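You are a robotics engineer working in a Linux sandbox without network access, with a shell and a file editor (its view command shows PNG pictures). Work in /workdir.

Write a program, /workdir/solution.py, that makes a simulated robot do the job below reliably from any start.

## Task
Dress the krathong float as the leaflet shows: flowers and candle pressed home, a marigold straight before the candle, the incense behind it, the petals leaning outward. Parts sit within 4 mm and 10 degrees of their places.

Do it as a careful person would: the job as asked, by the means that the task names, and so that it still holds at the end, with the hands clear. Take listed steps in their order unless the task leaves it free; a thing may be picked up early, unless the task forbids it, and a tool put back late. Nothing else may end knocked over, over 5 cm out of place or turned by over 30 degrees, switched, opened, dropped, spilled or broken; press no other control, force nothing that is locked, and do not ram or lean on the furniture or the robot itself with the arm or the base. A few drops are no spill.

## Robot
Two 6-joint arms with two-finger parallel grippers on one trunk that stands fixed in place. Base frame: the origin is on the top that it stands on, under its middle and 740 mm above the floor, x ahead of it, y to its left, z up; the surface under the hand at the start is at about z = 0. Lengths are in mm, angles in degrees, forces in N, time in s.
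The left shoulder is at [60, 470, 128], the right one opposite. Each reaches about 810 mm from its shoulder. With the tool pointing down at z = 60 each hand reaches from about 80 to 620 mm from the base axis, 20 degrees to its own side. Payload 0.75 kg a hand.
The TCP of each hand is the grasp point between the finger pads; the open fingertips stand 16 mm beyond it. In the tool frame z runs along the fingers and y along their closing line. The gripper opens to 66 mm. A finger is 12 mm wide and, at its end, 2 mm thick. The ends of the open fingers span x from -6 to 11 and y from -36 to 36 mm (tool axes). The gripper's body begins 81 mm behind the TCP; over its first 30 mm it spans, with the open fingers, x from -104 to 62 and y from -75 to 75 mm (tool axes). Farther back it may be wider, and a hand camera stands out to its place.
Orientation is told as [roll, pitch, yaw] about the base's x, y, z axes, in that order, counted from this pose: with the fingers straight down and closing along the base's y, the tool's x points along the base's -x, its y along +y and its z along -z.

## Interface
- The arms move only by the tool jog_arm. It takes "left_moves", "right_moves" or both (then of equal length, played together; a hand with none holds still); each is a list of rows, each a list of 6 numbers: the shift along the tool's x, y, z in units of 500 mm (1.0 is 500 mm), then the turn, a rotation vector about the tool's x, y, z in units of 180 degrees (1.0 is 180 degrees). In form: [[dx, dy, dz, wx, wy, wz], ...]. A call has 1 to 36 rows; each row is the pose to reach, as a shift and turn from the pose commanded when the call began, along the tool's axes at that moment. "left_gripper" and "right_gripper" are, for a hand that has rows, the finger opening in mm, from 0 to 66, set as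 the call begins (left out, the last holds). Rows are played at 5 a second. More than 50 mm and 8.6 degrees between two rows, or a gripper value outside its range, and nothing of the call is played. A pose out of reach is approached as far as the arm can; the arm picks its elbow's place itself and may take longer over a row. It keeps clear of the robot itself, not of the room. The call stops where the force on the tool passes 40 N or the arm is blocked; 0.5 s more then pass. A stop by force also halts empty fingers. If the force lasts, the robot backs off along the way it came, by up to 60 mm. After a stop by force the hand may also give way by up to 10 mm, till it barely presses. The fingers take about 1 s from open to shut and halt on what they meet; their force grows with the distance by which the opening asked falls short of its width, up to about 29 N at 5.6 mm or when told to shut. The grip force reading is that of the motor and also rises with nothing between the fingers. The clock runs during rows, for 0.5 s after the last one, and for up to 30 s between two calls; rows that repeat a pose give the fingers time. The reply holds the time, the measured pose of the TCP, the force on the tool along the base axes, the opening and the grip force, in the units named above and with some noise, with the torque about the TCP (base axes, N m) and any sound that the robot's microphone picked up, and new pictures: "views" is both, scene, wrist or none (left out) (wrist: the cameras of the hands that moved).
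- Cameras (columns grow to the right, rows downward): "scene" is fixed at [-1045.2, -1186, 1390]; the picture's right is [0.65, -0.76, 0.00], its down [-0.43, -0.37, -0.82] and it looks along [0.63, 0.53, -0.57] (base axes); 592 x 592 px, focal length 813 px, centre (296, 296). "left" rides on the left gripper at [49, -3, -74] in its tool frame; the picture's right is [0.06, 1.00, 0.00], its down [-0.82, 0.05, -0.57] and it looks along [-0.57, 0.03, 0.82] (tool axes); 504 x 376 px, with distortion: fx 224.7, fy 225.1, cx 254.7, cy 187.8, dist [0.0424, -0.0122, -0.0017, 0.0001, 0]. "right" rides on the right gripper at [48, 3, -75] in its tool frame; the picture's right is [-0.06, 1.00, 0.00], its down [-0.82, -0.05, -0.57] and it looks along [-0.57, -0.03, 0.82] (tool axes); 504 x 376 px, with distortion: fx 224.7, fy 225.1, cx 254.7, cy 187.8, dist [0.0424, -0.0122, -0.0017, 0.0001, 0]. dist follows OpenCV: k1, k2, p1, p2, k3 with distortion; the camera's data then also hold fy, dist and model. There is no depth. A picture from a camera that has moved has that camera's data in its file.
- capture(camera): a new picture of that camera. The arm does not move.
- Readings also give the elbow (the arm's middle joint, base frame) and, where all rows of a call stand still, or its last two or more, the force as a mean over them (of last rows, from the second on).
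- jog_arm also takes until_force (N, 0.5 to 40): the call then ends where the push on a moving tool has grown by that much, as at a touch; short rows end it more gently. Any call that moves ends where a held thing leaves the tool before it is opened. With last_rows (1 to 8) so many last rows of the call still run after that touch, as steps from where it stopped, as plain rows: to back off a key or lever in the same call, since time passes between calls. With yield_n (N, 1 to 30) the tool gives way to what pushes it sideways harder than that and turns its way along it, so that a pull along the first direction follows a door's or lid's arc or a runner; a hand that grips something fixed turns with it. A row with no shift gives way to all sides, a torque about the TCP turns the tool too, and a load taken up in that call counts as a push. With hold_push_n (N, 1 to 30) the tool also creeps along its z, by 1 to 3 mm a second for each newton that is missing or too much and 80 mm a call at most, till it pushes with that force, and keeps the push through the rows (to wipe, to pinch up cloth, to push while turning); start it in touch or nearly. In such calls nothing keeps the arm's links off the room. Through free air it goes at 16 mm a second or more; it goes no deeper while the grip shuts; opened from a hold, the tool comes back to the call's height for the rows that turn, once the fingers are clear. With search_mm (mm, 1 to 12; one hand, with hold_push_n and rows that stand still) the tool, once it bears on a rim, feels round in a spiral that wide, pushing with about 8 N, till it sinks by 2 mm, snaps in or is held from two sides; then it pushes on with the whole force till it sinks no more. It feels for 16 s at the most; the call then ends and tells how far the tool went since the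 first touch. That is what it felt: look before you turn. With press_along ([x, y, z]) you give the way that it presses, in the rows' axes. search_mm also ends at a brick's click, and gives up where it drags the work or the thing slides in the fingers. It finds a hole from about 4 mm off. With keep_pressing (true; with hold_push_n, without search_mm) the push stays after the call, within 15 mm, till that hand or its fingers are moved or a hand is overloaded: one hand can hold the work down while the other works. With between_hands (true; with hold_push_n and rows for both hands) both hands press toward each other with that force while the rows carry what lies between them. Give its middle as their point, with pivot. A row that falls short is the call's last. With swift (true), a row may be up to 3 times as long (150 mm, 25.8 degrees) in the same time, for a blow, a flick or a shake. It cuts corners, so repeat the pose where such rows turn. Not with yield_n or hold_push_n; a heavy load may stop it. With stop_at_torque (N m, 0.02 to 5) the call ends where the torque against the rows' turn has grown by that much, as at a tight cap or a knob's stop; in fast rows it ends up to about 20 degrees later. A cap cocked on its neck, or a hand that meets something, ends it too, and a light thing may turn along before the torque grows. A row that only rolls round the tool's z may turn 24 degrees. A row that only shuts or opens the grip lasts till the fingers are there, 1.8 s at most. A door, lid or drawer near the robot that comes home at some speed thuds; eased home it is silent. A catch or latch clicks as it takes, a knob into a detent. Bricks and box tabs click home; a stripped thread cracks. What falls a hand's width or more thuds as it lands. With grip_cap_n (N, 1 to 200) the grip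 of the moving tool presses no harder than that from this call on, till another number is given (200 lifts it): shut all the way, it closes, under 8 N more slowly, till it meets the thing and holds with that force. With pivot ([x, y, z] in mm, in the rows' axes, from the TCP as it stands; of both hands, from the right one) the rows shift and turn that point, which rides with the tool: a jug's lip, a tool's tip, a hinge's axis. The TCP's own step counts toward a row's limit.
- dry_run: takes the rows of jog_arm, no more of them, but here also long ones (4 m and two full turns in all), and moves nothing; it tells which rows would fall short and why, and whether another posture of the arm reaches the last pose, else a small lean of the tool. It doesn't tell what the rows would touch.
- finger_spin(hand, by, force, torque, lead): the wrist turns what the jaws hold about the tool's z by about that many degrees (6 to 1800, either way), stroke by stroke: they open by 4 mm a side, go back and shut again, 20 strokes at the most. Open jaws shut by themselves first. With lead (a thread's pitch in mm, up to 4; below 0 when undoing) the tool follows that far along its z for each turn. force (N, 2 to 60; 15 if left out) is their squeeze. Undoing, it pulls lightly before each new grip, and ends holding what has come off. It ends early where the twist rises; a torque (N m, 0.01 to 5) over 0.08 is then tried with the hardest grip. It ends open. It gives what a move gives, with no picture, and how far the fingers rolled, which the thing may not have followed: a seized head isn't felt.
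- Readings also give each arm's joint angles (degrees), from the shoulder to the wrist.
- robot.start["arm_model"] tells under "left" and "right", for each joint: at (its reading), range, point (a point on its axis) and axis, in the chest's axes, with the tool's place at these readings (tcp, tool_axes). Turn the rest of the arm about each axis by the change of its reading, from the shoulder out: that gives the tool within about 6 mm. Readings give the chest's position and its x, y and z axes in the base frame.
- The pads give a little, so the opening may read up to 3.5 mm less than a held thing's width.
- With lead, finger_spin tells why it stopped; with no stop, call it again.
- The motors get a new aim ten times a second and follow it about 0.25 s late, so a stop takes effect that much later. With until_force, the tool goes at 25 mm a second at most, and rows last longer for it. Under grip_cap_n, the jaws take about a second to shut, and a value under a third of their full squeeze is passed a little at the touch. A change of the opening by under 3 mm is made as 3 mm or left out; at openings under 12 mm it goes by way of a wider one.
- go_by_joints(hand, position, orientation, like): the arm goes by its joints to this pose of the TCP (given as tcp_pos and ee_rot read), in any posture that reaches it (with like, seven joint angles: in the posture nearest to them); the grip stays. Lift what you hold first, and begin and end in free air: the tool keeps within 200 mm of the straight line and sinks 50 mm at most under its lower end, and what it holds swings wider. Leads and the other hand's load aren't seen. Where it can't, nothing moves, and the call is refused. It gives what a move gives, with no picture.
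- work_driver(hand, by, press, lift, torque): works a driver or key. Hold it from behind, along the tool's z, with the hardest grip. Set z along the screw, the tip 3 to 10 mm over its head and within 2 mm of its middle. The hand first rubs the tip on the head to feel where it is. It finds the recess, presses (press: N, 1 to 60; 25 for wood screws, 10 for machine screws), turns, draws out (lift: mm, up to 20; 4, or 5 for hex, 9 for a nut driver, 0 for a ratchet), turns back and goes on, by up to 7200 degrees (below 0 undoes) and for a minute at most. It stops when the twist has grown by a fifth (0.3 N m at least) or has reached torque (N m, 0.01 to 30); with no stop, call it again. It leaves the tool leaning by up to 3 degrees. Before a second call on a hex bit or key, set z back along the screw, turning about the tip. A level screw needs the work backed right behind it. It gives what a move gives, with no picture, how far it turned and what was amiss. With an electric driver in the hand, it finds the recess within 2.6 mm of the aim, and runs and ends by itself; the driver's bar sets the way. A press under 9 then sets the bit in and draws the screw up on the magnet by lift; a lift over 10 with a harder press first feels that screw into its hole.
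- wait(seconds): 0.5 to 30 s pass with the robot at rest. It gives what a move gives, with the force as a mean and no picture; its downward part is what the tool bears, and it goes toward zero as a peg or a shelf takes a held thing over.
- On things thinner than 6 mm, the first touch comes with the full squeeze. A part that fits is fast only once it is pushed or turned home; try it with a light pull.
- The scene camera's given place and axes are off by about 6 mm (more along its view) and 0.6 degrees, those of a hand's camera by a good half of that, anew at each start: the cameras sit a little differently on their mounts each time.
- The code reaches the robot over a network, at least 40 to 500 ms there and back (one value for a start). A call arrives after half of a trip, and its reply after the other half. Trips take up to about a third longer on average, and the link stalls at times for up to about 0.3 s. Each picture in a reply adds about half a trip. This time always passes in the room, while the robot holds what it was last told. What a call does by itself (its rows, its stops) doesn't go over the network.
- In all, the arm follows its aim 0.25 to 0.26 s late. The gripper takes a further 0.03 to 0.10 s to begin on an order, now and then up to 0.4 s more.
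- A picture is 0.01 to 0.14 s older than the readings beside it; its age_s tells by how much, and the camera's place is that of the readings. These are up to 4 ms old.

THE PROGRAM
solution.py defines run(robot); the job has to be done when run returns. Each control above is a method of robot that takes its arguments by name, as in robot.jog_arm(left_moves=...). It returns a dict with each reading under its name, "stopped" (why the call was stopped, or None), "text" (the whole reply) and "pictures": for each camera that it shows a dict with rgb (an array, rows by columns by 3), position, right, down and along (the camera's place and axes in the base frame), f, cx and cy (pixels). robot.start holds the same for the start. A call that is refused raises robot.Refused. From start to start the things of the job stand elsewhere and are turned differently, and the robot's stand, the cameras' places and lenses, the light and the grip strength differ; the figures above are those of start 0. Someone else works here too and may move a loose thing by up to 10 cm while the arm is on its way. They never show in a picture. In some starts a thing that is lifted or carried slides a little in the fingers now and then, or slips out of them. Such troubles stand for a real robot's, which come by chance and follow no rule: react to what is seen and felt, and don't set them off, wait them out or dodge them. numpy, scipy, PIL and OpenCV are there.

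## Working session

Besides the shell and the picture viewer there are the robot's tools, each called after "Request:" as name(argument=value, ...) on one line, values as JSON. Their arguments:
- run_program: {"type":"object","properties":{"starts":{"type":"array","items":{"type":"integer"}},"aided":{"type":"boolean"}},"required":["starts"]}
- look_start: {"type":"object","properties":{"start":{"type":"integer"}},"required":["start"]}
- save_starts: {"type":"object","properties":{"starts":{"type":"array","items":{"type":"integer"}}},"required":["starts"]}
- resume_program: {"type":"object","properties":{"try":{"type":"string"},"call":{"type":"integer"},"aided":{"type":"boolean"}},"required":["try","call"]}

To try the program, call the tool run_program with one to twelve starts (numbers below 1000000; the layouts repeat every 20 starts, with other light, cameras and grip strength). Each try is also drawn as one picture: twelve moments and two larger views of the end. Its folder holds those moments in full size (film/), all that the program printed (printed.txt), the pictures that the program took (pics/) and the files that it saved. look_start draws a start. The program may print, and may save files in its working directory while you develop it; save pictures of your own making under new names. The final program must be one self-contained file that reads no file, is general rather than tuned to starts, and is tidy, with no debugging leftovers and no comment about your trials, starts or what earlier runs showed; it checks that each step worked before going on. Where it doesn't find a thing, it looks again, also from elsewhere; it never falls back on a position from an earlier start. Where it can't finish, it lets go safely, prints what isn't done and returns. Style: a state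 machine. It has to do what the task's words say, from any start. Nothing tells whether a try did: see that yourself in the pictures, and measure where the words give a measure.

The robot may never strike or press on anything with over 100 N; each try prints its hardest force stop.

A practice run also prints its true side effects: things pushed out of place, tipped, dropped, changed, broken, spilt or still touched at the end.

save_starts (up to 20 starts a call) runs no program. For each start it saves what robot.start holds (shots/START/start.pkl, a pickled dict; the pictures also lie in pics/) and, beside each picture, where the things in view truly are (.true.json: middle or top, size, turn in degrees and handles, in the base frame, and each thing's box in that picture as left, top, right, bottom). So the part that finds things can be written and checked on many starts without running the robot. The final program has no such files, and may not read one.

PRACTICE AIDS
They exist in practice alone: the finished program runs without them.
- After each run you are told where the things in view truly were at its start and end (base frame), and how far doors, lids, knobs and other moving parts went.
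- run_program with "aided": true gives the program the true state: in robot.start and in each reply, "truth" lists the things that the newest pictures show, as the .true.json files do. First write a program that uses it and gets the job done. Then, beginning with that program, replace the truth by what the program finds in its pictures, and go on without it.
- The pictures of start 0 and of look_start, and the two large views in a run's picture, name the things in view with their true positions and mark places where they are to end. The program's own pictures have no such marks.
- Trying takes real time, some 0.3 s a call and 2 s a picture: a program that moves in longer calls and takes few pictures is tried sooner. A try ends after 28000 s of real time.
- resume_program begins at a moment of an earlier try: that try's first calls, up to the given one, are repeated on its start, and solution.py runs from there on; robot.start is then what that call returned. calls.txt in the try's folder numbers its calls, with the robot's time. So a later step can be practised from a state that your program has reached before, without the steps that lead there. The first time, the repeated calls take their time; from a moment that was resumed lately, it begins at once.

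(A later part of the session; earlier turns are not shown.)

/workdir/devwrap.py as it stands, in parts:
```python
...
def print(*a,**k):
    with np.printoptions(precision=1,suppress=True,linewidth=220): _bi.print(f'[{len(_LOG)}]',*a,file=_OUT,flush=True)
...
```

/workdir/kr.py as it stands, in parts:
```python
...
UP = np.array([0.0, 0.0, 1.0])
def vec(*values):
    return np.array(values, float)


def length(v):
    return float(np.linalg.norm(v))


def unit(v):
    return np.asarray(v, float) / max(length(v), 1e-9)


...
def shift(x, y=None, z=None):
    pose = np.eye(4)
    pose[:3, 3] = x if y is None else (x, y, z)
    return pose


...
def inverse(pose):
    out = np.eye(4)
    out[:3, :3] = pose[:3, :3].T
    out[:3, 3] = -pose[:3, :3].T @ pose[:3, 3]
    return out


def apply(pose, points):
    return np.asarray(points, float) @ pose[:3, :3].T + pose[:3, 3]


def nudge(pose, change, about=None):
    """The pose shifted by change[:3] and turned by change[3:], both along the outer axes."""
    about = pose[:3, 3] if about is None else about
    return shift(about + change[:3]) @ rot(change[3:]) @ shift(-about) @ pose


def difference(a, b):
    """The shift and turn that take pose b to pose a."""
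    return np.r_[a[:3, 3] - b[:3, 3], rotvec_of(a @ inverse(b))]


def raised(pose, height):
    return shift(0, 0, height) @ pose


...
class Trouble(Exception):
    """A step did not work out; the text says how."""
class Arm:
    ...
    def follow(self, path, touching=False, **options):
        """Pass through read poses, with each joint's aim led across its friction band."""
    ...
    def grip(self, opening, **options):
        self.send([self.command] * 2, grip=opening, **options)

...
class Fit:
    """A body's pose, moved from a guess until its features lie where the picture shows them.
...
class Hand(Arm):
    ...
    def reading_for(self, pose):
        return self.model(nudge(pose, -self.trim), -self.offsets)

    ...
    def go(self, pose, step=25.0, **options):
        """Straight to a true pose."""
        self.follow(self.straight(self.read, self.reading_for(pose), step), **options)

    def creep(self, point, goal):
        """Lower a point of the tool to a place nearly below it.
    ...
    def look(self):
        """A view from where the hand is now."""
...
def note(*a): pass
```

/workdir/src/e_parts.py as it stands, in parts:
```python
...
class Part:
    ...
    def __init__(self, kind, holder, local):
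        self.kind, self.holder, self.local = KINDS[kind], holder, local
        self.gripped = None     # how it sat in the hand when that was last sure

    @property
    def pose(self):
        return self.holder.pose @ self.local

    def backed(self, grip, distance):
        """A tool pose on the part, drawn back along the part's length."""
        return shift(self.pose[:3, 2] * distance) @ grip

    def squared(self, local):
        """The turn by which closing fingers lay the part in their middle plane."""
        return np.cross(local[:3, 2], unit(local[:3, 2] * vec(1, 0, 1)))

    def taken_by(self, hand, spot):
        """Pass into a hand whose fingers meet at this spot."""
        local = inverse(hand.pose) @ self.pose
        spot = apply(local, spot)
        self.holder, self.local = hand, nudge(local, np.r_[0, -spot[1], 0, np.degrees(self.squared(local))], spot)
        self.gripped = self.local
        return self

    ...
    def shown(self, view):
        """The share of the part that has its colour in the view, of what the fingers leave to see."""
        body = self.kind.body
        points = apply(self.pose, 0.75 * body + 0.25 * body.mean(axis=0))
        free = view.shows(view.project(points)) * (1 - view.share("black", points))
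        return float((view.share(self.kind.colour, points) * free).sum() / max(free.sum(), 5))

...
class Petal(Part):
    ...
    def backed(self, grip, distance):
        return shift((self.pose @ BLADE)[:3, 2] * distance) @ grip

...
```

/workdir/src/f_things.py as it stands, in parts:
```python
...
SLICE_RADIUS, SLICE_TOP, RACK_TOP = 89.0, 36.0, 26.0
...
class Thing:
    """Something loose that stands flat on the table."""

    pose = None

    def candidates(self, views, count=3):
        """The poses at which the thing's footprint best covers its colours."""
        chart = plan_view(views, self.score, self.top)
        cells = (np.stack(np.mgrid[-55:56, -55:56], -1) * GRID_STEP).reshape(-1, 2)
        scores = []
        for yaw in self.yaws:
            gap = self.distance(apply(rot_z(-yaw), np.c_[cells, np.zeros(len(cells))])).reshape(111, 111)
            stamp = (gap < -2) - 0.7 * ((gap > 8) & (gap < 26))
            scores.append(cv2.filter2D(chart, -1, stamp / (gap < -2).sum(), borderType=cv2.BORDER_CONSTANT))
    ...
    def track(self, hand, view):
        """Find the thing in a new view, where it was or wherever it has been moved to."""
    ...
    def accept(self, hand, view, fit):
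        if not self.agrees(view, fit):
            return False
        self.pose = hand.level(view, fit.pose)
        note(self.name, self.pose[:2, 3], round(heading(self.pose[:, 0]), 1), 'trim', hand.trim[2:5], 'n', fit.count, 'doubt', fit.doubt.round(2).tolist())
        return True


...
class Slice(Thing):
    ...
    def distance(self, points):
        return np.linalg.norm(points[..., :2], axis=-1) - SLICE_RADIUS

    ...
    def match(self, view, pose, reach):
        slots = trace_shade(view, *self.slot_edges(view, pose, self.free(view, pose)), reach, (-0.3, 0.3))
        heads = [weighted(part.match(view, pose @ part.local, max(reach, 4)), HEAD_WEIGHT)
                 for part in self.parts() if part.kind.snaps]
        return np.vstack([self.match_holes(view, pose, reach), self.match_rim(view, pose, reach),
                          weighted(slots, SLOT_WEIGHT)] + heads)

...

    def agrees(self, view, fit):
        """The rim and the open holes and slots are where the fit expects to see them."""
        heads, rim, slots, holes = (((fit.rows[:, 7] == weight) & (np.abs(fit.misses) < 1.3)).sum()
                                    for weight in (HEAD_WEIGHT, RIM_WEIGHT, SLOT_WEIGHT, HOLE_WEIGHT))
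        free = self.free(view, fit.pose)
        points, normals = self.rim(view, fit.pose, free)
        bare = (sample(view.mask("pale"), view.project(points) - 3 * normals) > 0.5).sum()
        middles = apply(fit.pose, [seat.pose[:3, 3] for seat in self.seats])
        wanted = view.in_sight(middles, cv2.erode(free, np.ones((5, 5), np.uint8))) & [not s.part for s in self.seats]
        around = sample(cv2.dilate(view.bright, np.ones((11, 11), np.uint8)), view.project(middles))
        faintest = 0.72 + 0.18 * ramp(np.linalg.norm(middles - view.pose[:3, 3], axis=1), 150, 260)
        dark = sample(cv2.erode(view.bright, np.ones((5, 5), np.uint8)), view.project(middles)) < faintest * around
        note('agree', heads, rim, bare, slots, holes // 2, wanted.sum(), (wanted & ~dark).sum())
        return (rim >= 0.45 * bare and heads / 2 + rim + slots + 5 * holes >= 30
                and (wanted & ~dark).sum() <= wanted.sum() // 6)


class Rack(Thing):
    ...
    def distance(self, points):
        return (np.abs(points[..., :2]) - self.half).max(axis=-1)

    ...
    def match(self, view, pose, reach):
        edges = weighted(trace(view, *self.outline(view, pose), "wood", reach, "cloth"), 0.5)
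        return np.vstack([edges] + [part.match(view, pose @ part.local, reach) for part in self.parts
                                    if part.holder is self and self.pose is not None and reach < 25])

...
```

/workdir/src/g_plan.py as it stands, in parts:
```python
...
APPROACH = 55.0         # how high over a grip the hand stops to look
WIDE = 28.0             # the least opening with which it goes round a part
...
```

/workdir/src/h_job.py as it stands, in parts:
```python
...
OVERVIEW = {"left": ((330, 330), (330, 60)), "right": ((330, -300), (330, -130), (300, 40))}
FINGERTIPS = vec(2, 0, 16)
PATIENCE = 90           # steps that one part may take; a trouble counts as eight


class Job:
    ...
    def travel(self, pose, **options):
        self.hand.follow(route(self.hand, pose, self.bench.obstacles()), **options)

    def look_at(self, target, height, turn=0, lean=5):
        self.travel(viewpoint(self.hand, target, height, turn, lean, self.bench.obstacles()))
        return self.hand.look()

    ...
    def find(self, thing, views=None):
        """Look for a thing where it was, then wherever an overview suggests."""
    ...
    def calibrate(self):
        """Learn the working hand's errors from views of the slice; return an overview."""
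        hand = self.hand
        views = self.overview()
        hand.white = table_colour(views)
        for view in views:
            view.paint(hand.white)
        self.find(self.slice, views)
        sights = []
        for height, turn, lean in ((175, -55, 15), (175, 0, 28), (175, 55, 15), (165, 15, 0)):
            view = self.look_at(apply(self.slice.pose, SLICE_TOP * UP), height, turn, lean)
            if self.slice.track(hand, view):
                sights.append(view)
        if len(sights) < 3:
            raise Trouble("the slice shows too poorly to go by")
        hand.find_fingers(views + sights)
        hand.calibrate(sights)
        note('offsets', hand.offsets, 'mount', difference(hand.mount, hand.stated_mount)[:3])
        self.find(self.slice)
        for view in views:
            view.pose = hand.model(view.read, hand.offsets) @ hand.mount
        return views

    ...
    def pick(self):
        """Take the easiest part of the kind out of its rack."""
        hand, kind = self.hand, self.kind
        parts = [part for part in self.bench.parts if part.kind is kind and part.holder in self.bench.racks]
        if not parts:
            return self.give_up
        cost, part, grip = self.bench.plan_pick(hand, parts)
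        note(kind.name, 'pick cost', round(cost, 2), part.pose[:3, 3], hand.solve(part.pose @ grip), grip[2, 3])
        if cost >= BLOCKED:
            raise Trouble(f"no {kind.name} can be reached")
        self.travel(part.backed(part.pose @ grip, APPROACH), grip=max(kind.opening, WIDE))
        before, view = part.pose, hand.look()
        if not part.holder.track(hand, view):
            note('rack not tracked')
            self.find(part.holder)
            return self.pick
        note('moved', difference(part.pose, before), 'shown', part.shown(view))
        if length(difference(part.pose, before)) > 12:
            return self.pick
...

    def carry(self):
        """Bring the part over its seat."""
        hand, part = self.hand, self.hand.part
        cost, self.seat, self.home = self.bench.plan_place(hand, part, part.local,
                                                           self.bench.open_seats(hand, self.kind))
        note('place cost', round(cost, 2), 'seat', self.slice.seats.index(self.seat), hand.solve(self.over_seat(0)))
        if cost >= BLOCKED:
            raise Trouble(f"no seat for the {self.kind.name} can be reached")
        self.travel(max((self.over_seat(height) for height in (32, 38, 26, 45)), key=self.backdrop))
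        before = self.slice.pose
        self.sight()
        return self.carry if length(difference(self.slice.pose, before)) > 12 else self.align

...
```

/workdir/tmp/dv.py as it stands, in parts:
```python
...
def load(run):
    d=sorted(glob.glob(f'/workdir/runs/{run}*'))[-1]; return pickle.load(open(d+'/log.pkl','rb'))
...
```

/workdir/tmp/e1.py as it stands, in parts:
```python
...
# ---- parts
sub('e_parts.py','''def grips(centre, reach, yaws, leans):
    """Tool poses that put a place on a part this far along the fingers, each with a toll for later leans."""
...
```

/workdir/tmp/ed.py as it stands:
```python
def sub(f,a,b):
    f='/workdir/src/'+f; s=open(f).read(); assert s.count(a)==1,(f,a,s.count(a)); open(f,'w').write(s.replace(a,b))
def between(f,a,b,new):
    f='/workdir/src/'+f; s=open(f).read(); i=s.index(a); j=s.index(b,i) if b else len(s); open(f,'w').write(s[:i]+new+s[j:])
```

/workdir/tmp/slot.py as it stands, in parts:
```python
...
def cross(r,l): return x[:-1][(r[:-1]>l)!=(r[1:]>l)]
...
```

```bash
cd /workdir && cat src/g_plan.py devwrap.py build.py; cat tmp/ed.py tmp/sm.py tmp/ov.py; ls runs | tail -20; nproc
```

```text
# ---------------------------------------------------------------- keeping clear

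HAND_BOXES = np.array([[[0, 0, -93.5], [31, 78, 18.5]],         # middle and half size of the fingers' rail,
                       [[48, 0, -97.5], [18, 18, 27.5]],        # the camera,
                       [[-59, 0, -127.5], [59, 45, 32.5]],      # the motor
                       [[0, 0, -185.0], [35, 40, 70.0]]])       # and the wrist
HAND_CORNERS = np.vstack([box(*half[:2], -half[2], half[2]) + middle for middle, half in HAND_BOXES])
POLE = np.vstack([ring(52 if height < 150 else 35, height, 20) for height in range(10, 420, 18)])
APPROACH = 55.0         # how high over a grip the hand stops to look
WIDE = 28.0             # the least opening with which it goes round a part
BLOCKED = 10.0          # the cost of a way from which on it is not taken
REACH_LIMITS = {"right": 545.0, "left": 430.0}      # of the slice's middle from the working shoulder


def outside(excess):
    """Distance from a box, given by how far a point exceeds its half sizes."""
    return np.linalg.norm(np.maximum(excess, 0), axis=-1) + np.minimum(excess.max(axis=-1), 0)


def hand_gaps(points, opening):
    """Distance of points, given in the tool's frame, from the hand."""
    x, y, z = points.T
    back = np.clip(16 - z, 0, 96)
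    thick = 1 + 0.16 * back
    finger = np.c_[np.abs(x - 2) - 5.5 - 0.3 * back, np.abs(np.abs(y) - opening / 2 - thick) - thick,
                   np.abs(z + 32) - 48]
    return np.minimum(outside(finger), outside(np.abs(points - HAND_BOXES[:, :1]) - HAND_BOXES[:, 1:]).min(axis=0))


def forearm_gap(hand, pose):
    """The room between the robot's pole and an arm that reaches past it."""
    arm = (pose[:3, 3] - HAND * pose[:3, 2] - hand.shoulder)[:2]
    return length(hand.shoulder[:2] + arm * np.clip(-hand.shoulder[:2] @ arm / (arm @ arm), 0, 1)) - 68


class Obstacles:
    """Groups of points that a hand has to keep clear of; the room behind them counts less."""

    def __init__(self, groups, backdrop):
        groups = groups + [backdrop]
        self.points, self.count = np.vstack(groups), len(groups)
        self.group = np.repeat(np.arange(len(groups)), [len(group) for group in groups])

    def gaps(self, pose, opening, part=None):
        """The gap to each group and to the table, of the hand and of a part that it holds."""
        local = apply(inverse(pose), self.points)
        near = np.linalg.norm(local - vec(-10, 0, -60), axis=1) < 230
        found = hand_gaps(local[near], opening)
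        lowest = np.vstack([HAND_CORNERS, box(5.5, opening / 2 + 2, 16, 16) + vec(2, 0, 0)])
        if part:
            low, high = np.minimum(part.kind.body.min(axis=0), 0), part.kind.body.max(axis=0)
            around = apply(inverse(part.local), local[near])
            found = np.minimum(found, outside(np.abs(around - (low + high) / 2) - (high - low) / 2))
            lowest = np.vstack([lowest, part.local[:3, 3]])
        gaps = np.full(self.count, 99.0)
        np.minimum.at(gaps, self.group[near], found)
        gaps[-1] = 5 + gaps[-1] / 4
        return np.r_[gaps, apply(pose, lowest)[:, 2].min()]

    def hidden(self, eye, point):
        """From 0 to 1, how nearly something stands in the line of sight to a point on the slice."""
        offsets = self.points[self.points[:, 2] > SLICE_TOP + 2] - point
        way = unit(eye - point)
        along = np.clip(offsets @ way, 0, length(eye - point))
        return float(ramp(np.linalg.norm(offsets - along[:, None] * way, axis=1).min(), 7, 3))

    def cost(self, hand, poses, opening):
        """How cramped and awkward a straight way through these poses is."""
        joints = np.array([hand.solve(hand.reading_for(pose)) for pose in poses])
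        margin = min((joints - JOINT_LOW).min(), (JOINT_HIGH - joints).min(), joints[:, 4].min() - 12)
        if margin < 2:
            return 99.0 - margin
        gaps = np.min([np.r_[self.gaps(pose, opening), forearm_gap(hand, pose)] for pose in poses], axis=0)
        return float((np.maximum(1 - gaps / 10, 0) ** 2).sum() + 5 * np.maximum(-gaps, 0).sum()
                     + 0.3 * ramp(margin, 20, 0) ** 2 + 0.4 * ramp(joints[:, 4].min(), 45, 10) ** 2
                     + 2.0 * ramp(joints[:, 2].min(), 55, 24) ** 2 + 0.1 * (np.abs(joints[:, 3]).max() / 90) ** 2)


def within_reach(hand, pose):
    """The pose, drawn toward the shoulder as far as need be."""
    inward = unit((hand.shoulder - pose[:3, 3]) * vec(1, 1, 0))
    while hand.solve(pose)[2] < JOINT_LOW[2] + 4:
        pose = shift(8 * inward) @ pose
    return pose


def route(hand, goal, obstacles):
    """Read poses to a true one: up, across and down, by the lowest way that is clear."""
    start, goal, opening = hand.read, hand.reading_for(goal), max(hand.width, 20)
    best = (-np.inf, None)
    for rise in (0, 15, 30, 50, 75, 100, 140, 190):
        height = max(start[2, 3], goal[2, 3]) + rise
        first, last = (within_reach(hand, raised(pose, height - pose[2, 3])) for pose in (start, goal))
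        back = unit(np.cross(UP, last[:3, 3] - first[:3, 3]))
        for detour in (0, 60, -60):
            middle = hand.straight(first, last, 30)
            middle = [within_reach(hand, shift(back * detour * np.sin(np.pi * (k + 1) / len(middle))) @ pose)
                      for k, pose in enumerate(middle)]
            if min(hand.margin(pose) for pose in middle) < 0:
                continue
            gap = min(obstacles.gaps(hand.true(pose), opening, hand.part)[:-2].min() for pose in middle)
            merit = min(gap, 18) - rise / 100 - abs(detour) / 20
            if merit > best[0]:
                best = (merit, hand.straight(start, first, 25) + middle + hand.straight(last, goal, 25) + [goal])
            if gap >= 18:
                return best[1]
    if best[0] < 0:
        raise Trouble(f"there is no clear way for the {hand.side} hand")
    return best[1]


def viewpoint(hand, target, height, turn, lean, obstacles):
    """A clear pose from which the hand's camera sees a point between and below the fingers."""
    options = []
    for rise, share in ((0, 1), (0, 0.7), (0, 0.4), (0, 0), (35, 1), (35, 0), (70, 0)):
        yaw = heading(target - hand.shoulder) + turn * share
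        for slant in range(lean, 50, 5):
            pose = hand_pose(vec(0, 0, height + rise), yaw, slant)
            eye = (pose @ hand.mount)[:3, 3]
            seen = eye + rot_z(yaw)[:3, 0] * (eye[2] - target[2]) * np.tan(np.radians(slant + 18))
            pose = shift((target - seen) * vec(1, 1, 0)) @ pose
            if hand.solve(pose)[2] > JOINT_LOW[2] + 10:
                break
        pose = within_reach(hand, pose)
        gap = min(obstacles.gaps(pose, hand.width, hand.part)[:-2].min(), forearm_gap(hand, pose), hand.margin(pose) * 4)
        options.append((min(gap, 14), pose))
    return max(options, key=lambda option: option[0])[1]


class Bench:
    """What is known of the things on the table, and the plans that follow from it."""

    def __init__(self):
        self.slice, self.racks = Slice(), make_racks()
        self.parts = [part for rack in self.racks for part in rack.parts]

    def obstacles(self, without=()):
        groups, backdrop = [POLE], [np.zeros((0, 3))]
        for thing in (self.slice, *self.racks):
            if thing.pose is not None:
                points = apply(thing.pose, thing.surface)
                foot = max(points[:, 0].max() + 12, 470)
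                backdrop.append(np.array([[foot + 0.4 * z, thing.pose[1, 3] + y, z]
                                          for y in range(-160, 161, 20) for z in range(10, 280, 20)]))
                groups += [points] * (thing not in without)
        groups += [apply(part.pose, part.kind.body[::1 + len(part.kind.body) // 100]) for part in self.parts
                   if part not in without and not isinstance(part.holder, Hand) and part.holder and part.holder.pose is not None]
        return Obstacles(groups, np.vstack(backdrop))

    def open_seats(self, hand, kind):
        """The empty seats for a kind of part, in the order in which they are best filled."""
        seats = [seat for seat in self.slice.seats if seat.kind == kind.name]
        far_first = sorted(seats, key=lambda seat: -length((self.slice.pose @ seat.pose)[:3, 3] - hand.shoulder))
        if kind.name == "incense" and len(seats) == 3:
            far_first = seats if far_first.index(seats[0]) < far_first.index(seats[2]) else seats[::-1]
        return [seat for seat in far_first if not seat.part]

    def plan_place(self, hand, part, local, seats):
        """The cost, the seat and the part's pose in the slice that suit a part held like this."""
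        kind, obstacles, options = part.kind, self.obstacles([part]), []
        for rank, seat in enumerate(seats):
            for yaw in [0] if kind.name == "petal" else range(0, 360, 8):
                home = seat.home @ rot_z(yaw)
                pose = self.slice.pose @ home @ inverse(local)
                cost = obstacles.cost(hand, [pose, raised(pose, kind.depth + 30)], kind.opening)
                cost += 2 * obstacles.hidden((raised(pose, kind.depth + 3) @ hand.mount)[:3, 3],
                                             (self.slice.pose @ seat.pose)[:3, 3])
                options.append((cost + 1.5 * rank, seat, home))
            if min(option[0] for option in options) < 1.5 * (rank + 1):
                break
        return min(options, key=lambda option: option[0])

    def plan_pick(self, hand, parts):
        """The cost, the part and the tool's pose on it that are easiest both to take and to set."""
        options, placing, seats = [], {}, self.open_seats(hand, parts[0].kind)
        for part in parts:
            obstacles = self.obstacles([part])
            for toll, grip in part.kind.grips:
                pose, slant = part.pose @ grip, tuple(np.round(grip[2, :3], 2))
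                cost = obstacles.cost(hand, [pose, part.backed(pose, 25), part.backed(pose, APPROACH)],
                                      max(part.kind.opening, WIDE))
                if cost < BLOCKED and slant not in placing:
                    placing[slant] = self.plan_place(hand, part, inverse(grip), seats)[0]
                options.append((toll + cost + placing.get(slant, 0), part, grip))
        return min(options, key=lambda option: option[0])

    def plan_push(self, hand, part):
        """The cost and the tool's pose on a part for pressing on its top with the fingertips."""
        obstacles, options = self.obstacles([part]), []
        for yaw in range(0, 360, 20):
            for lean in (0, 15, 30):
                grip = hand_pose(part.kind.body[:, 2].max() * UP, yaw, lean) @ shift(-FINGERTIPS)
                pose = part.pose @ grip
                options.append((obstacles.cost(hand, [pose, raised(pose, 25)], 4) + lean / 50, grip))
        return min(options, key=lambda option: option[0])

    def rack_gap(self, places):
        """The room between the slice, at each of these places, and the nearest rack."""
        return np.min([outside(np.abs(apply(inverse(rack.pose), places)[..., :2]) - rack.half)
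                       for rack in self.racks], axis=0) - SLICE_RADIUS

    def station(self, hand):
        """A place within easy reach of the hand to which the slice can be drawn in a straight line."""
        here = self.slice.pose[:3, 3]
        places = np.array([[x, y, 0.0] for x in range(150, 400, 5) for y in range(-100, 300, 5)])
        ways = self.rack_gap(here + (places - here) * np.linspace(0.15, 1, 12)[:, None, None])
        reach = np.linalg.norm((places - hand.shoulder)[:, :2], axis=1) - REACH_LIMITS[hand.side]
        cost = (np.maximum(reach + 30, 0) + 2 * np.maximum(reach - 40, 0)
                + 2 * np.maximum(245 - np.linalg.norm(places, axis=1), 0)
                + 0.7 * np.maximum(45 - ways[-1], 0) + 20 * np.maximum(min(22, self.rack_gap(here)) - ways.min(0), 0)
                + 0.05 * np.linalg.norm(places - here, axis=1))
        return places[cost.argmin()]

    def plan_drag(self, hand, way):
        """The cost and the tool's pose on the slice for drawing it along a way with the fingertips."""
        obstacles, options = self.obstacles([self.slice]), []
        still = self.obstacles([self.slice] + [part for part in self.parts if part.holder is self.slice])
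        for angle in range(0, 360, 45):
            spot = apply(rot_z(angle), vec(77, 0, SLICE_TOP))
            trailing = 0.5 - 0.5 * unit(way) @ unit(self.slice.pose[:3, :3] @ spot * vec(1, 1, 0))
            for yaw in range(0, 360, 30):
                for lean in (0, 18, 36):
                    grip = hand_pose(spot, yaw, lean) @ shift(-2, 0, -16)
                    grip = raised(grip, 5.5 * np.sin(np.radians(lean)))
                    pose = self.slice.pose @ grip
                    cost = obstacles.cost(hand, [pose, raised(pose, 40)], 12)
                    if cost < BLOCKED:
                        cost += still.cost(hand, [shift(way * t) @ pose for t in (0.5, 1.15)], 12)
                    options.append((cost + 2 * trailing + lean / 100, grip))
        return min(options, key=lambda option: option[0])


# ---- development recorder
import pickle as _pk, traceback as _tb, sys as _sys, builtins as _bi, time as _time
_OUT=open('notes.txt','w'); _LOG=[]
def print(*a,**k):
    with np.printoptions(precision=1,suppress=True,linewidth=220): _bi.print(f'[{len(_LOG)}]',*a,file=_OUT,flush=True)
def note(*a):
    if globals().get("QUIET"): return
    if len(a)==1 and isinstance(a[0],View):
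        h=_sys._getframe(1).f_locals['self']; e=_LOG[-1]; e['view']=a[0].pose.copy(); e['white']=h.white; e['mount']=h.mount.copy(); e['doubt']=a[0].doubt; e['width']=h.width
        if h.part: e['part']=(h.part.kind.name,h.part.local.copy()); e['gripped']=h.part.gripped.copy()
        j=_JOB[0]
        e['things']=[None if t.pose is None else t.pose.copy() for t in (j.slice,*j.bench.racks)]; e['filled']=[x.part is not None for x in j.slice.seats]
        e['racked']=[isinstance(p.holder,Rack) for p in j.bench.parts[:20]]; e['seat']=j.seat and j.slice.seats.index(j.seat)
        return
    print(*[round(x,2) if isinstance(x,float) else '' if isinstance(x,View) else x for x in a])
_JOB=[None]; _init=Job.__init__
def _keep(self,robot): _JOB[0]=self; _init(self,robot)
Job.__init__=_keep
class _Rec:
    def __init__(s,r):
        s.r=r; s.Refused=r.Refused; s.start=dict(r.start)
        if 'arm_model' not in s.start: s.start['arm_model']=_pk.load(open('/workdir/shots/10/start.pkl','rb'))['arm_model']
    def __getattr__(s,n):
        def f(**kw):
            r=getattr(s.r,n)(**kw); fr=_sys._getframe(1); names=[]
            while fr and len(names)<12: names.append(fr.f_code.co_name); fr=fr.f_back
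            names=[x for x in names if x not in('send','follow','play','look','run','<module>','_run_code','_run_module_code','run_path','_run_module_as_main')]
            d=dict(r); d.update(call=n,kw=kw,tag='<'.join(names[:3]),cpu=_time.process_time()); _LOG.append(d); return r
        return f
_run=run
def run(robot):
    rec=_Rec(robot)
    try: _run(rec)
    except Exception: print(_tb.format_exc())
    finally:
        _pk.dump(_LOG,open('log.pkl','wb')); _pk.dump(rec.start,open('start.pkl','wb'))
        _OUT.flush(); _bi.print(''.join(open('notes.txt').readlines()[-2:])[-160:])
_give=Job.give_up
def give_up(self):
    note('GIVEUP',self.kind and self.kind.name)
    if self.hand.part or len(self.surveyed)<2 or globals().get('STRICT'): return _give(self)
    self.slice.seats.remove(self.bench.open_seats(self.hand,self.kind)[0]); self.effort=0; self.seat=None
    return self.choose
Job.give_up=give_up
import sys,glob,re
# build.py final | dev [extra file]
src=''.join(open(f).read() for f in sorted(glob.glob('/workdir/src/*.py')))
if sys.argv[1]=='final': open('/workdir/solution.py','w').write(re.sub(r'(?m)^ *note\(.*\n','',src).rstrip()+'\n')
else:
    open('/workdir/kr.py','w').write(src+'\ndef note(*a): pass\n')
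    extra=open(sys.argv[2]).read() if len(sys.argv)>2 else ''
    open('/workdir/solution.py','w').write(src+'\n'+extra+'\n'+open('/workdir/devwrap.py').read())
def sub(f,a,b):
    f='/workdir/src/'+f; s=open(f).read(); assert s.count(a)==1,(f,a,s.count(a)); open(f,'w').write(s.replace(a,b))
def between(f,a,b,new):
    f='/workdir/src/'+f; s=open(f).read(); i=s.index(a); j=s.index(b,i) if b else len(s); open(f,'w').write(s[:i]+new+s[j:])
import sys,glob,re
for run in sys.argv[1:]:
  for d in sorted(glob.glob(f'/workdir/runs/{run}*')):
    out=[]; cur=dict(k='',t='')
    out.append(cur); last=''
    for l in open(d+'/notes.txt'):
        n=l.split(']')[0][1:]; m=re.match(r'\[(\d+)\] (\w+) pick cost',l)
        if m:
            k=m[2][0].upper()
            if cur.get('done',1): cur=dict(k=k,t='',done=0,b=0); out.append(cur)
            else: cur['t']+='r'
        if 'BLOCKED' in l: cur['t']+='b'
        if 'not tracked' in l: cur['t']+=f'(nt@{n})'
        if '] press' in l and 'True' in l and int(l.split()[2])>27: cur['t']+=l.split()[2]
        if '== release' in l: cur['done']=1
        if '] after False' in l: cur['t']+=f'(af@{n})'
        if 'PUSH' in l: cur['t']+='p'
        if 'TROUBLE' in l: cur['t']+=f' !{n}:'+l.split('TROUBLE')[1].strip().replace('the ','')[:46]
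        for w in ('LOST','MISSING','GIVEUP','Traceback','FOUND','Not done'):
            if w in l: cur['t']+=f' {w}@{n}'
    print(d.split('/')[-1],n,' '.join(c['k']+c['t'] for c in out)[:700])
# ov.py RUN cols scale crop|- idx...   (call numbers as in notes) overlays slice seats + held part
from dv import *
L=load(sys.argv[1]); cols=int(sys.argv[2]); sc=float(sys.argv[3]); crop=None if sys.argv[4]=='-' else [int(x) for x in sys.argv[4].split(',')]; ims=[]
for a in sys.argv[5:]:
    plain=a.endswith('p'); n=max(k+1 for k in range(int(a.rstrip('p'))) if 'view' in L[k]); r=L[n-1]; v=getview(r); P=[]
    if not plain:
        S=r['things'][0]
        if S is not None:
            P+=[(v.project(apply(S@s.pose,np.zeros((1,3)))),(0,0,255)) for s in Slice().seats]+[(v.project(apply(S,ring(86.5,36,90))),(0,0,255))]
        for R,F in zip(make_racks(),r['things'][1:]):
            if F is not None and apply(inverse(v.pose@shift(0,0,10)),apply(F,box(*R.half,0,26)))[:,2].min()>0: P.append((v.project(R.outline(v,F)[0]),(255,0,255)))
        if 'part' in r:
            F=v.pose@inverse(r['mount'])@r['part'][1]; P+=[(v.project(silhouette(v,apply(F,KINDS[r['part'][0]].body),6)[0]),(255,255,0)),(v.project(F[:3,3]),(255,0,0))]
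    im=show(v,P,sc,crop=crop); cv2.putText(im,str(n),(4,16),0,.55,(0,255,0),1); ims.append(im)
montage(ims,cols)
019_start2
020_start6
021_start1
021_start3
021_start5
021_start6
022_start5
022_start6
023_start14
024_start15
025_start19
026_start9
027_start1
027_start3
028_start11
028_start12
028_start2
028_start4
028_start7
028_start8
2
```

```bash
cd /workdir && sed -n '/^\[29[0-9]\]/,/^\[312\]/p' runs/028_start7/notes.txt | cut -c1-190 | grep -v agree | head -50; grep -n "no clear way" -B8 runs/028_start2/notes.txt | cut -c1-200; cat tmp/dv.py tmp/rt.py tmp/fake.py
```

```text
[290] slice [254.5   9. ] 163.9 trim [-0.5 -0.   0.1] n 380 doubt [0.25, 0.29, 0.13, 0.19, 0.13, 0.2]
[290] off [0.2 0.2 3.8] turn [-1.   1.1 -0.6]
[290] == enter
[291] creep [ 0.8  0.1 -0.2] left over [0.2 1.1 0.5]
[291] probe [-0.2 -1.1 -4. ] [-3.1 -3.3  0.4]
[291] entered [-0.2 -1.1 -4. ] [-3.1 -3.3  0.4]
[291] == sink
[292] sunk -7.99 [0.5 1.2 2.8] 13.0
[293] sunk -18.22 [0.7 0.6 3.9] 13.0
[293] == press
[294] press 7 [ -1.3  -1.7 -14.5  -0.8  -1.1   0.9] [-2.5 -1.1  7. ] False
[295] press 11 [ -1.2  -1.7 -14.6  -0.8  -1.1   0.9] [ 0.5  1.9 14. ] False
[296] press 15 [ -1.8  -1.6 -15.6  -0.9  -1.2   1.1] [-1.2  1.9 17.4] True
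[296] == release
[299] == inspect
[300] slice [254.2   8. ] 164.0 trim [-0.1  0.   0.1] n 358 doubt [0.58, 0.61, 0.24, 0.25, 0.24, 0.28]
[300] after True 1.0
[300] == choose
[300] == pick
[300] incense pick cost 0.01 [ 426.3 -259.8    4. ] [ 40.2  26.6  82.5 -22.2  88.6 130.4] 91.12
[303] stick rack [ 359.5 -288.3] 20.7 trim [ 0.9 -0.5 -0.8] n 257 doubt [0.21, 0.62, 0.68, 0.24, 0.15, 0.22]
[303] moved [ 3.4 -2.   0.   0.   0.  -1.2] shown 0.92
[306] creep [ 1.4  0.1 -0.1] left over [-0.6 -0.2 -0.6]
[307] width 3.3 [-0.4 -0.3 -1.5 -1.2  1.5 -0.1]
[308] == carry
[308] place cost 0.01 seat 11 [ 59.1  16.3  93.   22.7  48.9 -48.4]
[311] slice [253.9   7.9] 164.0 trim [-0.3 -0.   0.1] n 350 doubt [0.61, 0.65, 0.38, 0.32, 0.23, 0.24]
[311] in hand [ 0.7 -0.2  0.1  0.5 -0.2 -0. ] 84 89 [0.1 0. ]
[311] off [-1.4 -3.3 32.5] turn [-0.1  0.9  0.2]
[311] == align
[313] slice [254.1   8. ] 164.0 trim [-0.2 -0.   0.1] n 408 doubt [0.37, 0.4, 0.26, 0.22, 0.16, 0.21]
[313] in hand [ 0.2 -0.3  0.4  0.3 -0.4 -0. ] 88 90 [-0.1  0. ]
[313] off [ 0.9  0.1 15.5] turn [0.2 0.  0.3]
[314] creep [ 0.8  0.2 -0.1] left over [-0.3 -0.6 -1.9]
[315] creep [ 0.7  0.  -0.1] left over [1.2 0.1 1.3]
[316] slice [254.    7.6] 164.0 trim [-0.2 -0.   0.1] n 404 doubt [0.35, 0.38, 0.24, 0.21, 0.16, 0.24]
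[316] off [-0.4  0.3  2.8] turn [-0.7  0.7 -0.1]
[316] == enter
[317] creep [ 0.7 -0.1 -0.3] left over [-0.   0.  -2.1]
[317] probe [ 0.  -0.  -1.4] [-0.3 -2.2  1.9]
[318] probe [-0.3  0.  -2.9] [-0.1 -0.9  2.5]
[319] probe [-1.1 -1.6 -8. ] [-2.7 -4.3 -0.7]
[319] entered [-1.1 -1.6 -8. ] [-2.7 -4.3 -0.7]
[319] == sink
[320] sunk -11.02 [0.6 1.2 1.9] 3.7
[321] sunk -22.14 [-0.5  0.3  4. ] 3.7
[321] == press
[321] == release
[324] == inspect
[325] slice [254.3   7.7] 164.0 trim [-0.3 -0.   0.1] n 390 doubt [0.44, 0.47, 0.28, 0.23, 0.18, 0.24]
709-[432] petal pick cost 0.0 [278.8 228.1   8. ] [ -54.7   -5.2  129.5   12.6   46.3 -140.7] 61.18
710-[434] agree 77 95 0 171 222
711-[434] petal rack [257.9 280.8] -11.5 trim [ 1.2 -0.6  0.7] n 171 doubt [0.59, 0.53, 0.37, 0.26, 0.23, 0.17]
712-[434] moved [-0.5  2.6  0.   0.  -0.   0.5] shown 1.0
713-[436] creep [1.3 1.2 0.2] left over [ 0.8 -1.8  0.6]
714-[437] width 4.6 [ 0.1  0.8 -0.4  2.4  0.3 -0.6]
715-[438] == carry
716-[438] place cost 0.0 seat 15 [-81.5  28.2  75.4   7.   84.5 141.1]
717:[438] TROUBLE there is no clear way for the left hand
import sys,pickle,glob,numpy as np
sys.path.insert(0,'/workdir')
from kr import *
np.set_printoptions(precision=1,suppress=True,linewidth=220)
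def load(run):
    d=sorted(glob.glob(f'/workdir/runs/{run}*'))[-1]; return pickle.load(open(d+'/log.pkl','rb'))
def getview(r):
    p=list(r['pictures'].values())[0]; v=View(p,r['view'].copy(),r['white']); return v
def topdown(v,F,hx,hy,sc=2.5):
    a,b=np.meshgrid(np.arange(-hx,hx,1/sc),np.arange(hy,-hy,-1/sc)); X=apply(F,np.stack([a,b,0*a],-1))
    return np.clip(cv2.remap(v.raw,v.project(X).astype(np.float32),None,cv2.INTER_CUBIC),0,255).astype(np.uint8)[...,::-1].copy()
def show(v,pts=(),sc=2,col=(0,255,255),crop=None,gamma=1):
    im=cv2.resize((255*np.clip(v.raw/255,0,1)**gamma).astype(np.uint8)[...,::-1].copy(),None,fx=sc,fy=sc,interpolation=cv2.INTER_CUBIC)
    for P,c in pts:
        for p in np.reshape(P,(-1,2)):
            if np.abs(p).max()<5000: cv2.circle(im,tuple(np.round(((p+.5)*sc-.5)*16).astype(int).tolist()),12,c,-1,cv2.LINE_AA,4)
    im=im[::-1,::-1]
    if crop: im=im[int(crop[1]*sc):int(crop[3]*sc),int(crop[0]*sc):int(crop[2]*sc)]
    return im.copy()
def montage(ims,cols,name='/workdir/tmp/a.jpg'):
    h=max(i.shape[0] for i in ims); w=max(i.shape[1] for i in ims)
    M=np.zeros((h*((len(ims)+cols-1)//cols),w*cols,3),np.uint8)
    for k,i in enumerate(ims): M[k//cols*h:k//cols*h+i.shape[0],k%cols*w:k%cols*w+i.shape[1]]=i
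    cv2.imwrite(name,M); print(M.shape)
# re-track the slice offline in all logged views where the run tracked it; list rejections
from dv import *
import kr
class H_:
    def true(s,read): return s.pose
    def level(s,v,p): return p
def setup(r):
    v=getview(r); h=H_(); h.pose=v.pose@inverse(r['mount']); h.trim=np.zeros(6); v.read=None; v.doubt=r['doubt']
    v.cover=[apply(h.pose,(FINGER+vec(0,r['width']/2,0))*vec(1,s,1)) for s in (-1,1)]
    if 'part' in r: k=KINDS[r['part'][0]]; v.cover+=[apply(h.pose@r['part'][1],b) for b in (k.body,k.stem)]
    S=Slice(); S.pose=r['things'][0]
    for s,f in zip(S.seats,r['filled']): s.part=Part(s.kind,S,s.home) if f else None
    return v,h,S
if __name__=='__main__':
  for run in sys.argv[1:]:
    L=load(run); n=bad=0
    for i,r in enumerate(L):
        if 'view' in r and r['tag'].split('<')[0] in('sight','release','draw_slice') and len(r['filled'])==20:
            v,h,S=setup(r); got=[]; kr.note=lambda *a: got.append(a); n+=1
            fit=S.fit(h,v,S.pose,3.0,(6,3,2))
            if not S.agrees(v,fit):
                got=[]; fit=S.fit(h,v,S.pose,8.0,(20,10,4,2))
                if not S.agrees(v,fit): bad+=1; print(f'{run[-1]}:{i+1}',r['tag'][:12],*got[0][1:],'|',end=' ')
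    print('\n',run,bad,n)
# planner check without pictures: python fake.py [starts]
from dv import *
import kr,time,itertools,traceback
T=pickle.load(open('/workdir/tmp/truth.pkl','rb'))
def layout(s):
    out={}
    t=[x for x in T[s] if 'slice' in x['name']][0]; out['slice']=flat(*t['centre'][:2],t['yaw'])
    for R,names in zip(make_racks(),(('marigold','amaranth'),('incense',),('petal',))):
        ts=[(n,x) for x in T[s] for n in names if n in x['name'] and x['tilt']<20]
        if not ts: out[R.name]=out['flower rack']@shift(30,-150,0); continue
        yaw=np.median([x['yaw'] for n,x in ts])+90; best=None
        for p in R.parts:
            if p.kind.name!=ts[0][0]: continue
            c=vec(0,0,42) if p.kind.name!='petal' else vec(7,0,42)
            F=flat(0,0,yaw); F[:2,3]=np.array(ts[0][1]['centre'][:2])-apply(F@p.local,c)[:2]
            e=sum(min(length(apply(F@q.local,c)[:2]-x['centre'][:2]) for q in R.parts if q.kind.name==n) for n,x in ts)+abs(F[0,3]-330)*.01
            if best is None or e<best[0]: best=(e,F)
        out[R.name]=best[1]
    return out
class Robot:
    class Refused(Exception): pass
    def __init__(s,n): s.start=pickle.load(open(f'/workdir/shots/{n}/start.pkl','rb')); s.rep=dict(s.start); s.rows=0; s.calls=0; s.pics=0
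    def jog_arm(s,**kw):
        side='left' if 'left_moves' in kw else 'right'; h=s.job.hands[side]; r=np.array(kw[side+'_moves'][-1]); s.rows+=len(kw[side+'_moves'])+3; s.calls+=1
        P=h.command@shift(r[:3]*500)@rot(r[3:]*180); fr=sys._getframe(1); names=[]
        while fr: names.append(fr.f_code.co_name); fr=fr.f_back
        q=h.joints
        for r in np.array(kw[side+'_moves']): d=h.solve(h.command@shift(r[:3]*500)@rot(r[3:]*180))-q; q=q+np.sign(d)*np.maximum(np.abs(d)-PLAY,0)
        if 'bear' in names: q=h.solve(sys._getframe(names.index('bear')+1).f_locals['path'][-1])
        P=h.forward(q); R=dict(s.rep); R[side+'_tcp_pos']=P[:3,3]; R[side+'_ee_rot']=Rotation.from_matrix((P@rot_y(180))[:3,:3]).as_euler('xyz',degrees=True)
        R[side+'_joint angles']=np.insert(q*h.signs,2,0); R['stopped']=None; R['text']='heard: snap' if 'sink' in names and 'bear' in names else ''
        g=kw.get(side+'_gripper')
        if g is not None: R[side+'_width']=g if g>0 else np.mean(s.job.kind.widths)
        s.rep=R; return R
class V:
    def __init__(s,h): s.read=h.read; s.pose=h.pose@h.mount; h.robot.pics+=1
    def paint(s,w): pass
def one(n,verbose):
    lay=layout(n); rb=Robot(n); job=rb.job=Job(rb); log=[]
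    kr.note=lambda *a: log.append(a)
    Hand.look=lambda h: V(h); Hand.find_fingers=Hand.calibrate=lambda *a: None; kr.table_colour=lambda v:1
    def track(t,h,v,*a):
        if t.pose is None: t.pose=lay[t.name]
        return True
    Thing.track=track; Thing.candidates=lambda t,v:[lay[t.name]]
    Part.track_in_hand=lambda *a,**k: True; Part.shown=lambda *a:1.
    if 'patch' in globals(): patch(job)
    t=time.time(); err=''
    try: job.run()
    except Exception as e: err=traceback.format_exc() if not isinstance(e,Trouble) else str(e)
    if verbose:
        for a in log:
            if a[0] not in('creep','==','off','after','moved','sunk','press','width'): print(*a)
    pk=[a[2] for a in log if len(a)>1 and isinstance(a[1],str) and a[1]=='pick cost']; pl=[a[1] for a in log if a[0]=='place cost']; st=[(a[1][:2].astype(int).tolist(),round(float(a[3]),1)) for a in log if a[0]=='station']
    err+=str([str(a[1]) for a in log if a[0]=='TROUBLE'][:2])+str([int(a[-1]) for a in log if a[0]=='incense' and len(a)>4])
    f=lambda x:[round(float(max(x[a:b],default=-1)),1) for a,b in((0,4),(4,8),(8,9),(9,12),(12,20))]
    print(n,st,'pick',f(pk),'place',f(pl),f'{time.time()-t:.0f}s sim{rb.rows/5:.0f} pics{rb.pics}',err)
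if __name__=='__main__':
    a=[int(x) for x in sys.argv[1:]] or range(20)
    for n in a: one(n,len(a)==1)
```

```bash
cd /workdir/tmp && cat > p1.py <<'EOF'
from ed import *
# neighbours and hover
sub('f_things.py','''    pose = None

    def candidates''','''    pose, neighbours = None, ()

    def covers(self, point):
        return self.pose is not None and self.distance(apply(inverse(self.pose), point)) < 0

    def candidates''')
sub('f_things.py','''        if not self.agrees(view, fit):
            return False''','''        if not self.agrees(view, fit) or any(other.covers(fit.pose[:3, 3]) for other in self.neighbours):
            return False''')
sub('g_plan.py','''        self.parts = [part for rack in self.racks for part in rack.parts]
''','''        self.parts = [part for rack in self.racks for part in rack.parts]
        for rack in self.racks:
            rack.neighbours = [other for other in self.racks if other is not rack]
''')
sub('g_plan.py','''APPROACH = 55.0         # how high over a grip the hand stops to look
''','')
sub('g_plan.py','''[pose, part.backed(pose, 25), part.backed(pose, APPROACH)]''','''[pose, part.backed(pose, 25), part.hover(grip)]''')
sub('e_parts.py','''    def squared(self, local):
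        """The turn by''','''    def hover(self, grip):
        """Where the hand stops to look before it goes to a grip, with the fingertips above the part."""
        extra = max(self.kind.body[:, 2].max() - grip[2, 3] - 27, 0) * bool(self.kind.pin)
        return self.backed(shift(unit((self.pose @ grip)[:3, 0] * vec(1, 1, 0)) * extra / 2) @ self.pose @ grip, 55 + extra)

    def squared(self, local):
        """The turn by''')
sub('f_things.py','''    def agrees(self, view, fit):
        """The edges fit in both''','''    def rise(self, view, point):
        """How far this point of the rack is surely off the table."""
        fit = Fit(view, self.pose, lambda pose, reach: self.match(view, pose, reach), vec(3, 3, 10, 4, 4, 2),
                  (20, 10, 4, 2), shift(point))
        note('rise', fit.change, fit.doubt, fit.count)
        return fit.change[2] - 2 * fit.doubt[2]

    def agrees(self, view, fit):
        """The edges fit in both''')
sub('e_parts.py','''        self.gripped = None     # how it sat in the hand when that was last sure
''','''        self.rack, self.place = holder, local       # where it belongs until it is set
        self.gripped = None     # how it sat in the hand when that was last sure
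        self.doubts = 0         # how often it was not found in its place
''')
between('h_job.py','''        self.travel(part.backed(part.pose @ grip, APPROACH)''','''    def carry(self):''','''        self.travel(part.hover(grip), grip=max(kind.opening, WIDE))
        before, view = part.pose, hand.look()
        if not part.holder.track(hand, view):
            note('rack not tracked')
            self.find(part.holder)
            return self.pick
        note('moved', difference(part.pose, before), 'shown', part.shown(view))
        if length(difference(part.pose, before)) > 12:
            return self.pick
        if part.shown(view) < 0.1:
            note('MISSING')
            part.doubts += 1
            return self.pick
        goal = part.pose @ grip
        if length((part.backed(goal, 55) - hand.pose)[:2, 3]) > 4:
            hand.go(part.backed(goal, (hand.pose - goal)[2, 3] - 12), 10)
        hand.go(part.backed(goal, 10), 10)
        hand.creep(np.zeros(3), goal[:3, 3])
        if length(hand.pose[:3, 3] - goal[:3, 3]) > 5:
            raise Trouble(f"the fingers do not get round the {kind.name}")
        hand.grip(kind.shut, grip_cap_n=kind.squeeze)
        note('width', hand.width, difference(hand.pose, goal))
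        if not kind.widths[0] < hand.width < kind.widths[1]:
            part.doubts += 1
            raise Trouble(f"the {kind.name} is not in the fingers")
        hand.part, hand.snapped, self.misses = part.taken_by(hand, grip[:3, 3]), False, 0
        return self.draw_out

    def draw_out(self):
        """Lift the part. A stiff pin that leans outward would wedge and take its light rack along."""
        hand, part, start = self.hand, self.hand.part, self.hand.pose
        if self.kind.name in ("candle", "incense"):
            mouth = apply(part.pose, self.kind.depth * UP)
            axis = unit(UP + 0.04 * INWARD * unit(part.rack.pose[:3, 3] - mouth * vec(1, 1, 0)))
            leaning = nudge(start, np.r_[0, 0, 0, np.degrees(np.cross(part.pose[:3, 2], axis))], mouth)
            hand.follow([hand.reading_for(raised(leaning, height)) for height in (1, 4, 9, 14)])
            if part.rack.rise(hand.look(), mouth) > 6:
                hand.go(start, 5)
                hand.part, part.holder, part.local = None, part.rack, part.place
                raise Trouble(f"the {self.kind.name} sticks in its rack")
        hand.go(raised(hand.pose, self.kind.depth + 15 - (hand.pose - start)[2, 3]), 7)
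        return self.carry

''')
sub('h_job.py','''if part.kind is kind and part.holder in self.bench.racks]''','''if part.kind is kind and part.holder in self.bench.racks
                 and part.doubts < 2]''')
sub('h_job.py','''FINGERTIPS = vec(2, 0, 16)
''','''FINGERTIPS = vec(2, 0, 16)
INWARD = 1
''')
sub('g_plan.py','''options.append((toll + cost + placing.get(slant, 0), part, grip))''','''options.append((toll + cost + placing.get(slant, 0) + 3 * part.doubts, part, grip))''')
sub('h_job.py','''        for height, turn, lean in ((175, -55, 15), (175, 0, 28), (175, 55, 15), (165, 15, 0)):
            view = self.look_at(apply(self.slice.pose, SLICE_TOP * UP), height, turn, lean)
            if self.slice.track(hand, view):
                sights.append(view)
        if len(sights) < 3:''','''        for height, turn, lean in ((175, -55, 15), (175, 0, 28), (175, 55, 15), (165, 15, 0),
                                   (150, -30, 25), (150, 30, 25), (150, 0, 12)):
            if len(sights) < 4:
                view = self.look_at(apply(self.slice.pose, SLICE_TOP * UP), height, turn, lean)
                sights += [view] * self.slice.track(hand, view)
        if len(sights) < 2:''')
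EOF
python p1.py && cd .. && python build.py dev && cd tmp && python - <<'EOF'
import pickle
T=pickle.load(open('truth.pkl','rb'))
for s in (0,19):
    for x in T[s]:
        if 'petal' in x['name']: print(s,x)
EOF
ls ../shots | tr '\n' ' '; ls ../runs/025_start19; ls ../runs | head -30 | tr '\n' ' '
```

```text
0 {'name': 'folded leaf petal', 'centre': [256.0, 346.0, 28.0], 'size': [52.0, 19.0, 84.0], 'yaw': 93.0, 'tilt': 79, 'foot_top_z': [11.0, 46.0], 'box': [466, -7, 514, 44]}
0 {'name': 'folded leaf petal', 'centre': [244.0, 240.0, 50.0], 'size': [52.0, 19.0, 84.0], 'yaw': -90.0, 'tilt': 3, 'foot_top_z': [8.0, 92.0]}
0 {'name': 'folded leaf petal', 'centre': [302.0, 330.0, 50.0], 'size': [52.0, 19.0, 84.0], 'yaw': -90.0, 'tilt': 3, 'foot_top_z': [8.0, 92.0], 'box': [425, 40, 509, 60]}
0 {'name': 'folded leaf petal', 'centre': [302.0, 240.0, 50.0], 'size': [52.0, 19.0, 84.0], 'yaw': -90.0, 'tilt': 3, 'foot_top_z': [8.0, 92.0], 'box': [352, 29, 416, 53]}
0 {'name': 'folded leaf petal', 'centre': [360.0, 330.0, 50.0], 'size': [52.0, 19.0, 84.0], 'yaw': -90.0, 'tilt': 3, 'foot_top_z': [8.0, 92.0], 'box': [400, 100, 467, 112]}
0 {'name': 'folded leaf petal', 'centre': [360.0, 240.0, 50.0], 'size': [52.0, 19.0, 84.0], 'yaw': -90.0, 'tilt': 3, 'foot_top_z': [8.0, 92.0], 'box': [335, 95, 389, 105]}
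0 {'name': 'folded leaf petal', 'centre': [418.0, 330.0, 50.0], 'size': [52.0, 19.0, 84.0], 'yaw': -90.0, 'tilt': 3, 'foot_top_z': [7.0, 92.0], 'box': [381, 141, 435, 158]}
0 {'name': 'folded leaf petal', 'centre': [418.0, 240.0, 50.0], 'size': [52.0, 19.0, 84.0], 'yaw': -90.0, 'tilt': 3, 'foot_top_z': [7.0, 92.0], 'box': [323, 137, 365, 146]}
19 {'name': 'folded leaf petal', 'centre': [244.0, 347.0, 50.0], 'size': [52.0, 19.0, 84.0], 'yaw': -69.0, 'tilt': 3, 'foot_top_z': [8.0, 92.0]}
19 {'name': 'folded leaf petal', 'centre': [276.0, 263.0, 50.0], 'size': [52.0, 19.0, 84.0], 'yaw': -69.0, 'tilt': 3, 'foot_top_z': [8.0, 92.0], 'box': [319, -6, 376, 32]}
19 {'name': 'folded leaf petal', 'centre': [298.0, 368.0, 50.0], 'size': [52.0, 19.0, 84.0], 'yaw': -69.0, 'tilt': 3, 'foot_top_z': [8.0, 92.0], 'box': [399, 17, 468, 48]}
19 {'name': 'folded leaf petal', 'centre': [330.0, 284.0, 50.0], 'size': [52.0, 19.0, 84.0], 'yaw': -69.0, 'tilt': 3, 'foot_top_z': [8.0, 92.0], 'box': [328, 57, 379, 82]}
19 {'name': 'folded leaf petal', 'centre': [352.0, 389.0, 50.0], 'size': [52.0, 19.0, 84.0], 'yaw': -69.0, 'tilt': 3, 'foot_top_z': [8.0, 92.0], 'box': [398, 71, 459, 95]}
19 {'name': 'folded leaf petal', 'centre': [384.0, 305.0, 50.0], 'size': [52.0, 19.0, 84.0], 'yaw': -69.0, 'tilt': 3, 'foot_top_z': [8.0, 92.0], 'box': [335, 101, 380, 122]}
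19 {'name': 'folded leaf petal', 'centre': [411.0, 397.0, 28.0], 'size': [52.0, 19.0, 84.0], 'yaw': -68.0, 'tilt': 79, 'foot_top_z': [11.0, 46.0], 'box': [390, 93, 429, 145]}
19 {'name': 'folded leaf petal', 'centre': [438.0, 326.0, 50.0], 'size': [52.0, 19.0, 84.0], 'yaw': -69.0, 'tilt': 3, 'foot_top_z': [7.0, 92.0], 'box': [342, 136, 382, 157]}
0 1 10 11 12 13 14 15 16 17 18 19 2 3 4 5 6 7 8 9 calls.txt
film
film.png
log.pkl
notes.txt
pics
printed.txt
solution.py
start.pkl
002_start1 003_start1 004_start10 005_start10 006_start10 007_start10 008_start10 009_start10 010_start10 011_start1 011_start3 011_start6 011_start9 013_start19 014_start0 014_start30 015_start2 016_start2 017_start2 018_start2 018_start5 019_start2 020_start6 021_start1 021_start3 021_start5 021_start6 022_start5 022_start6 023_start14 
```

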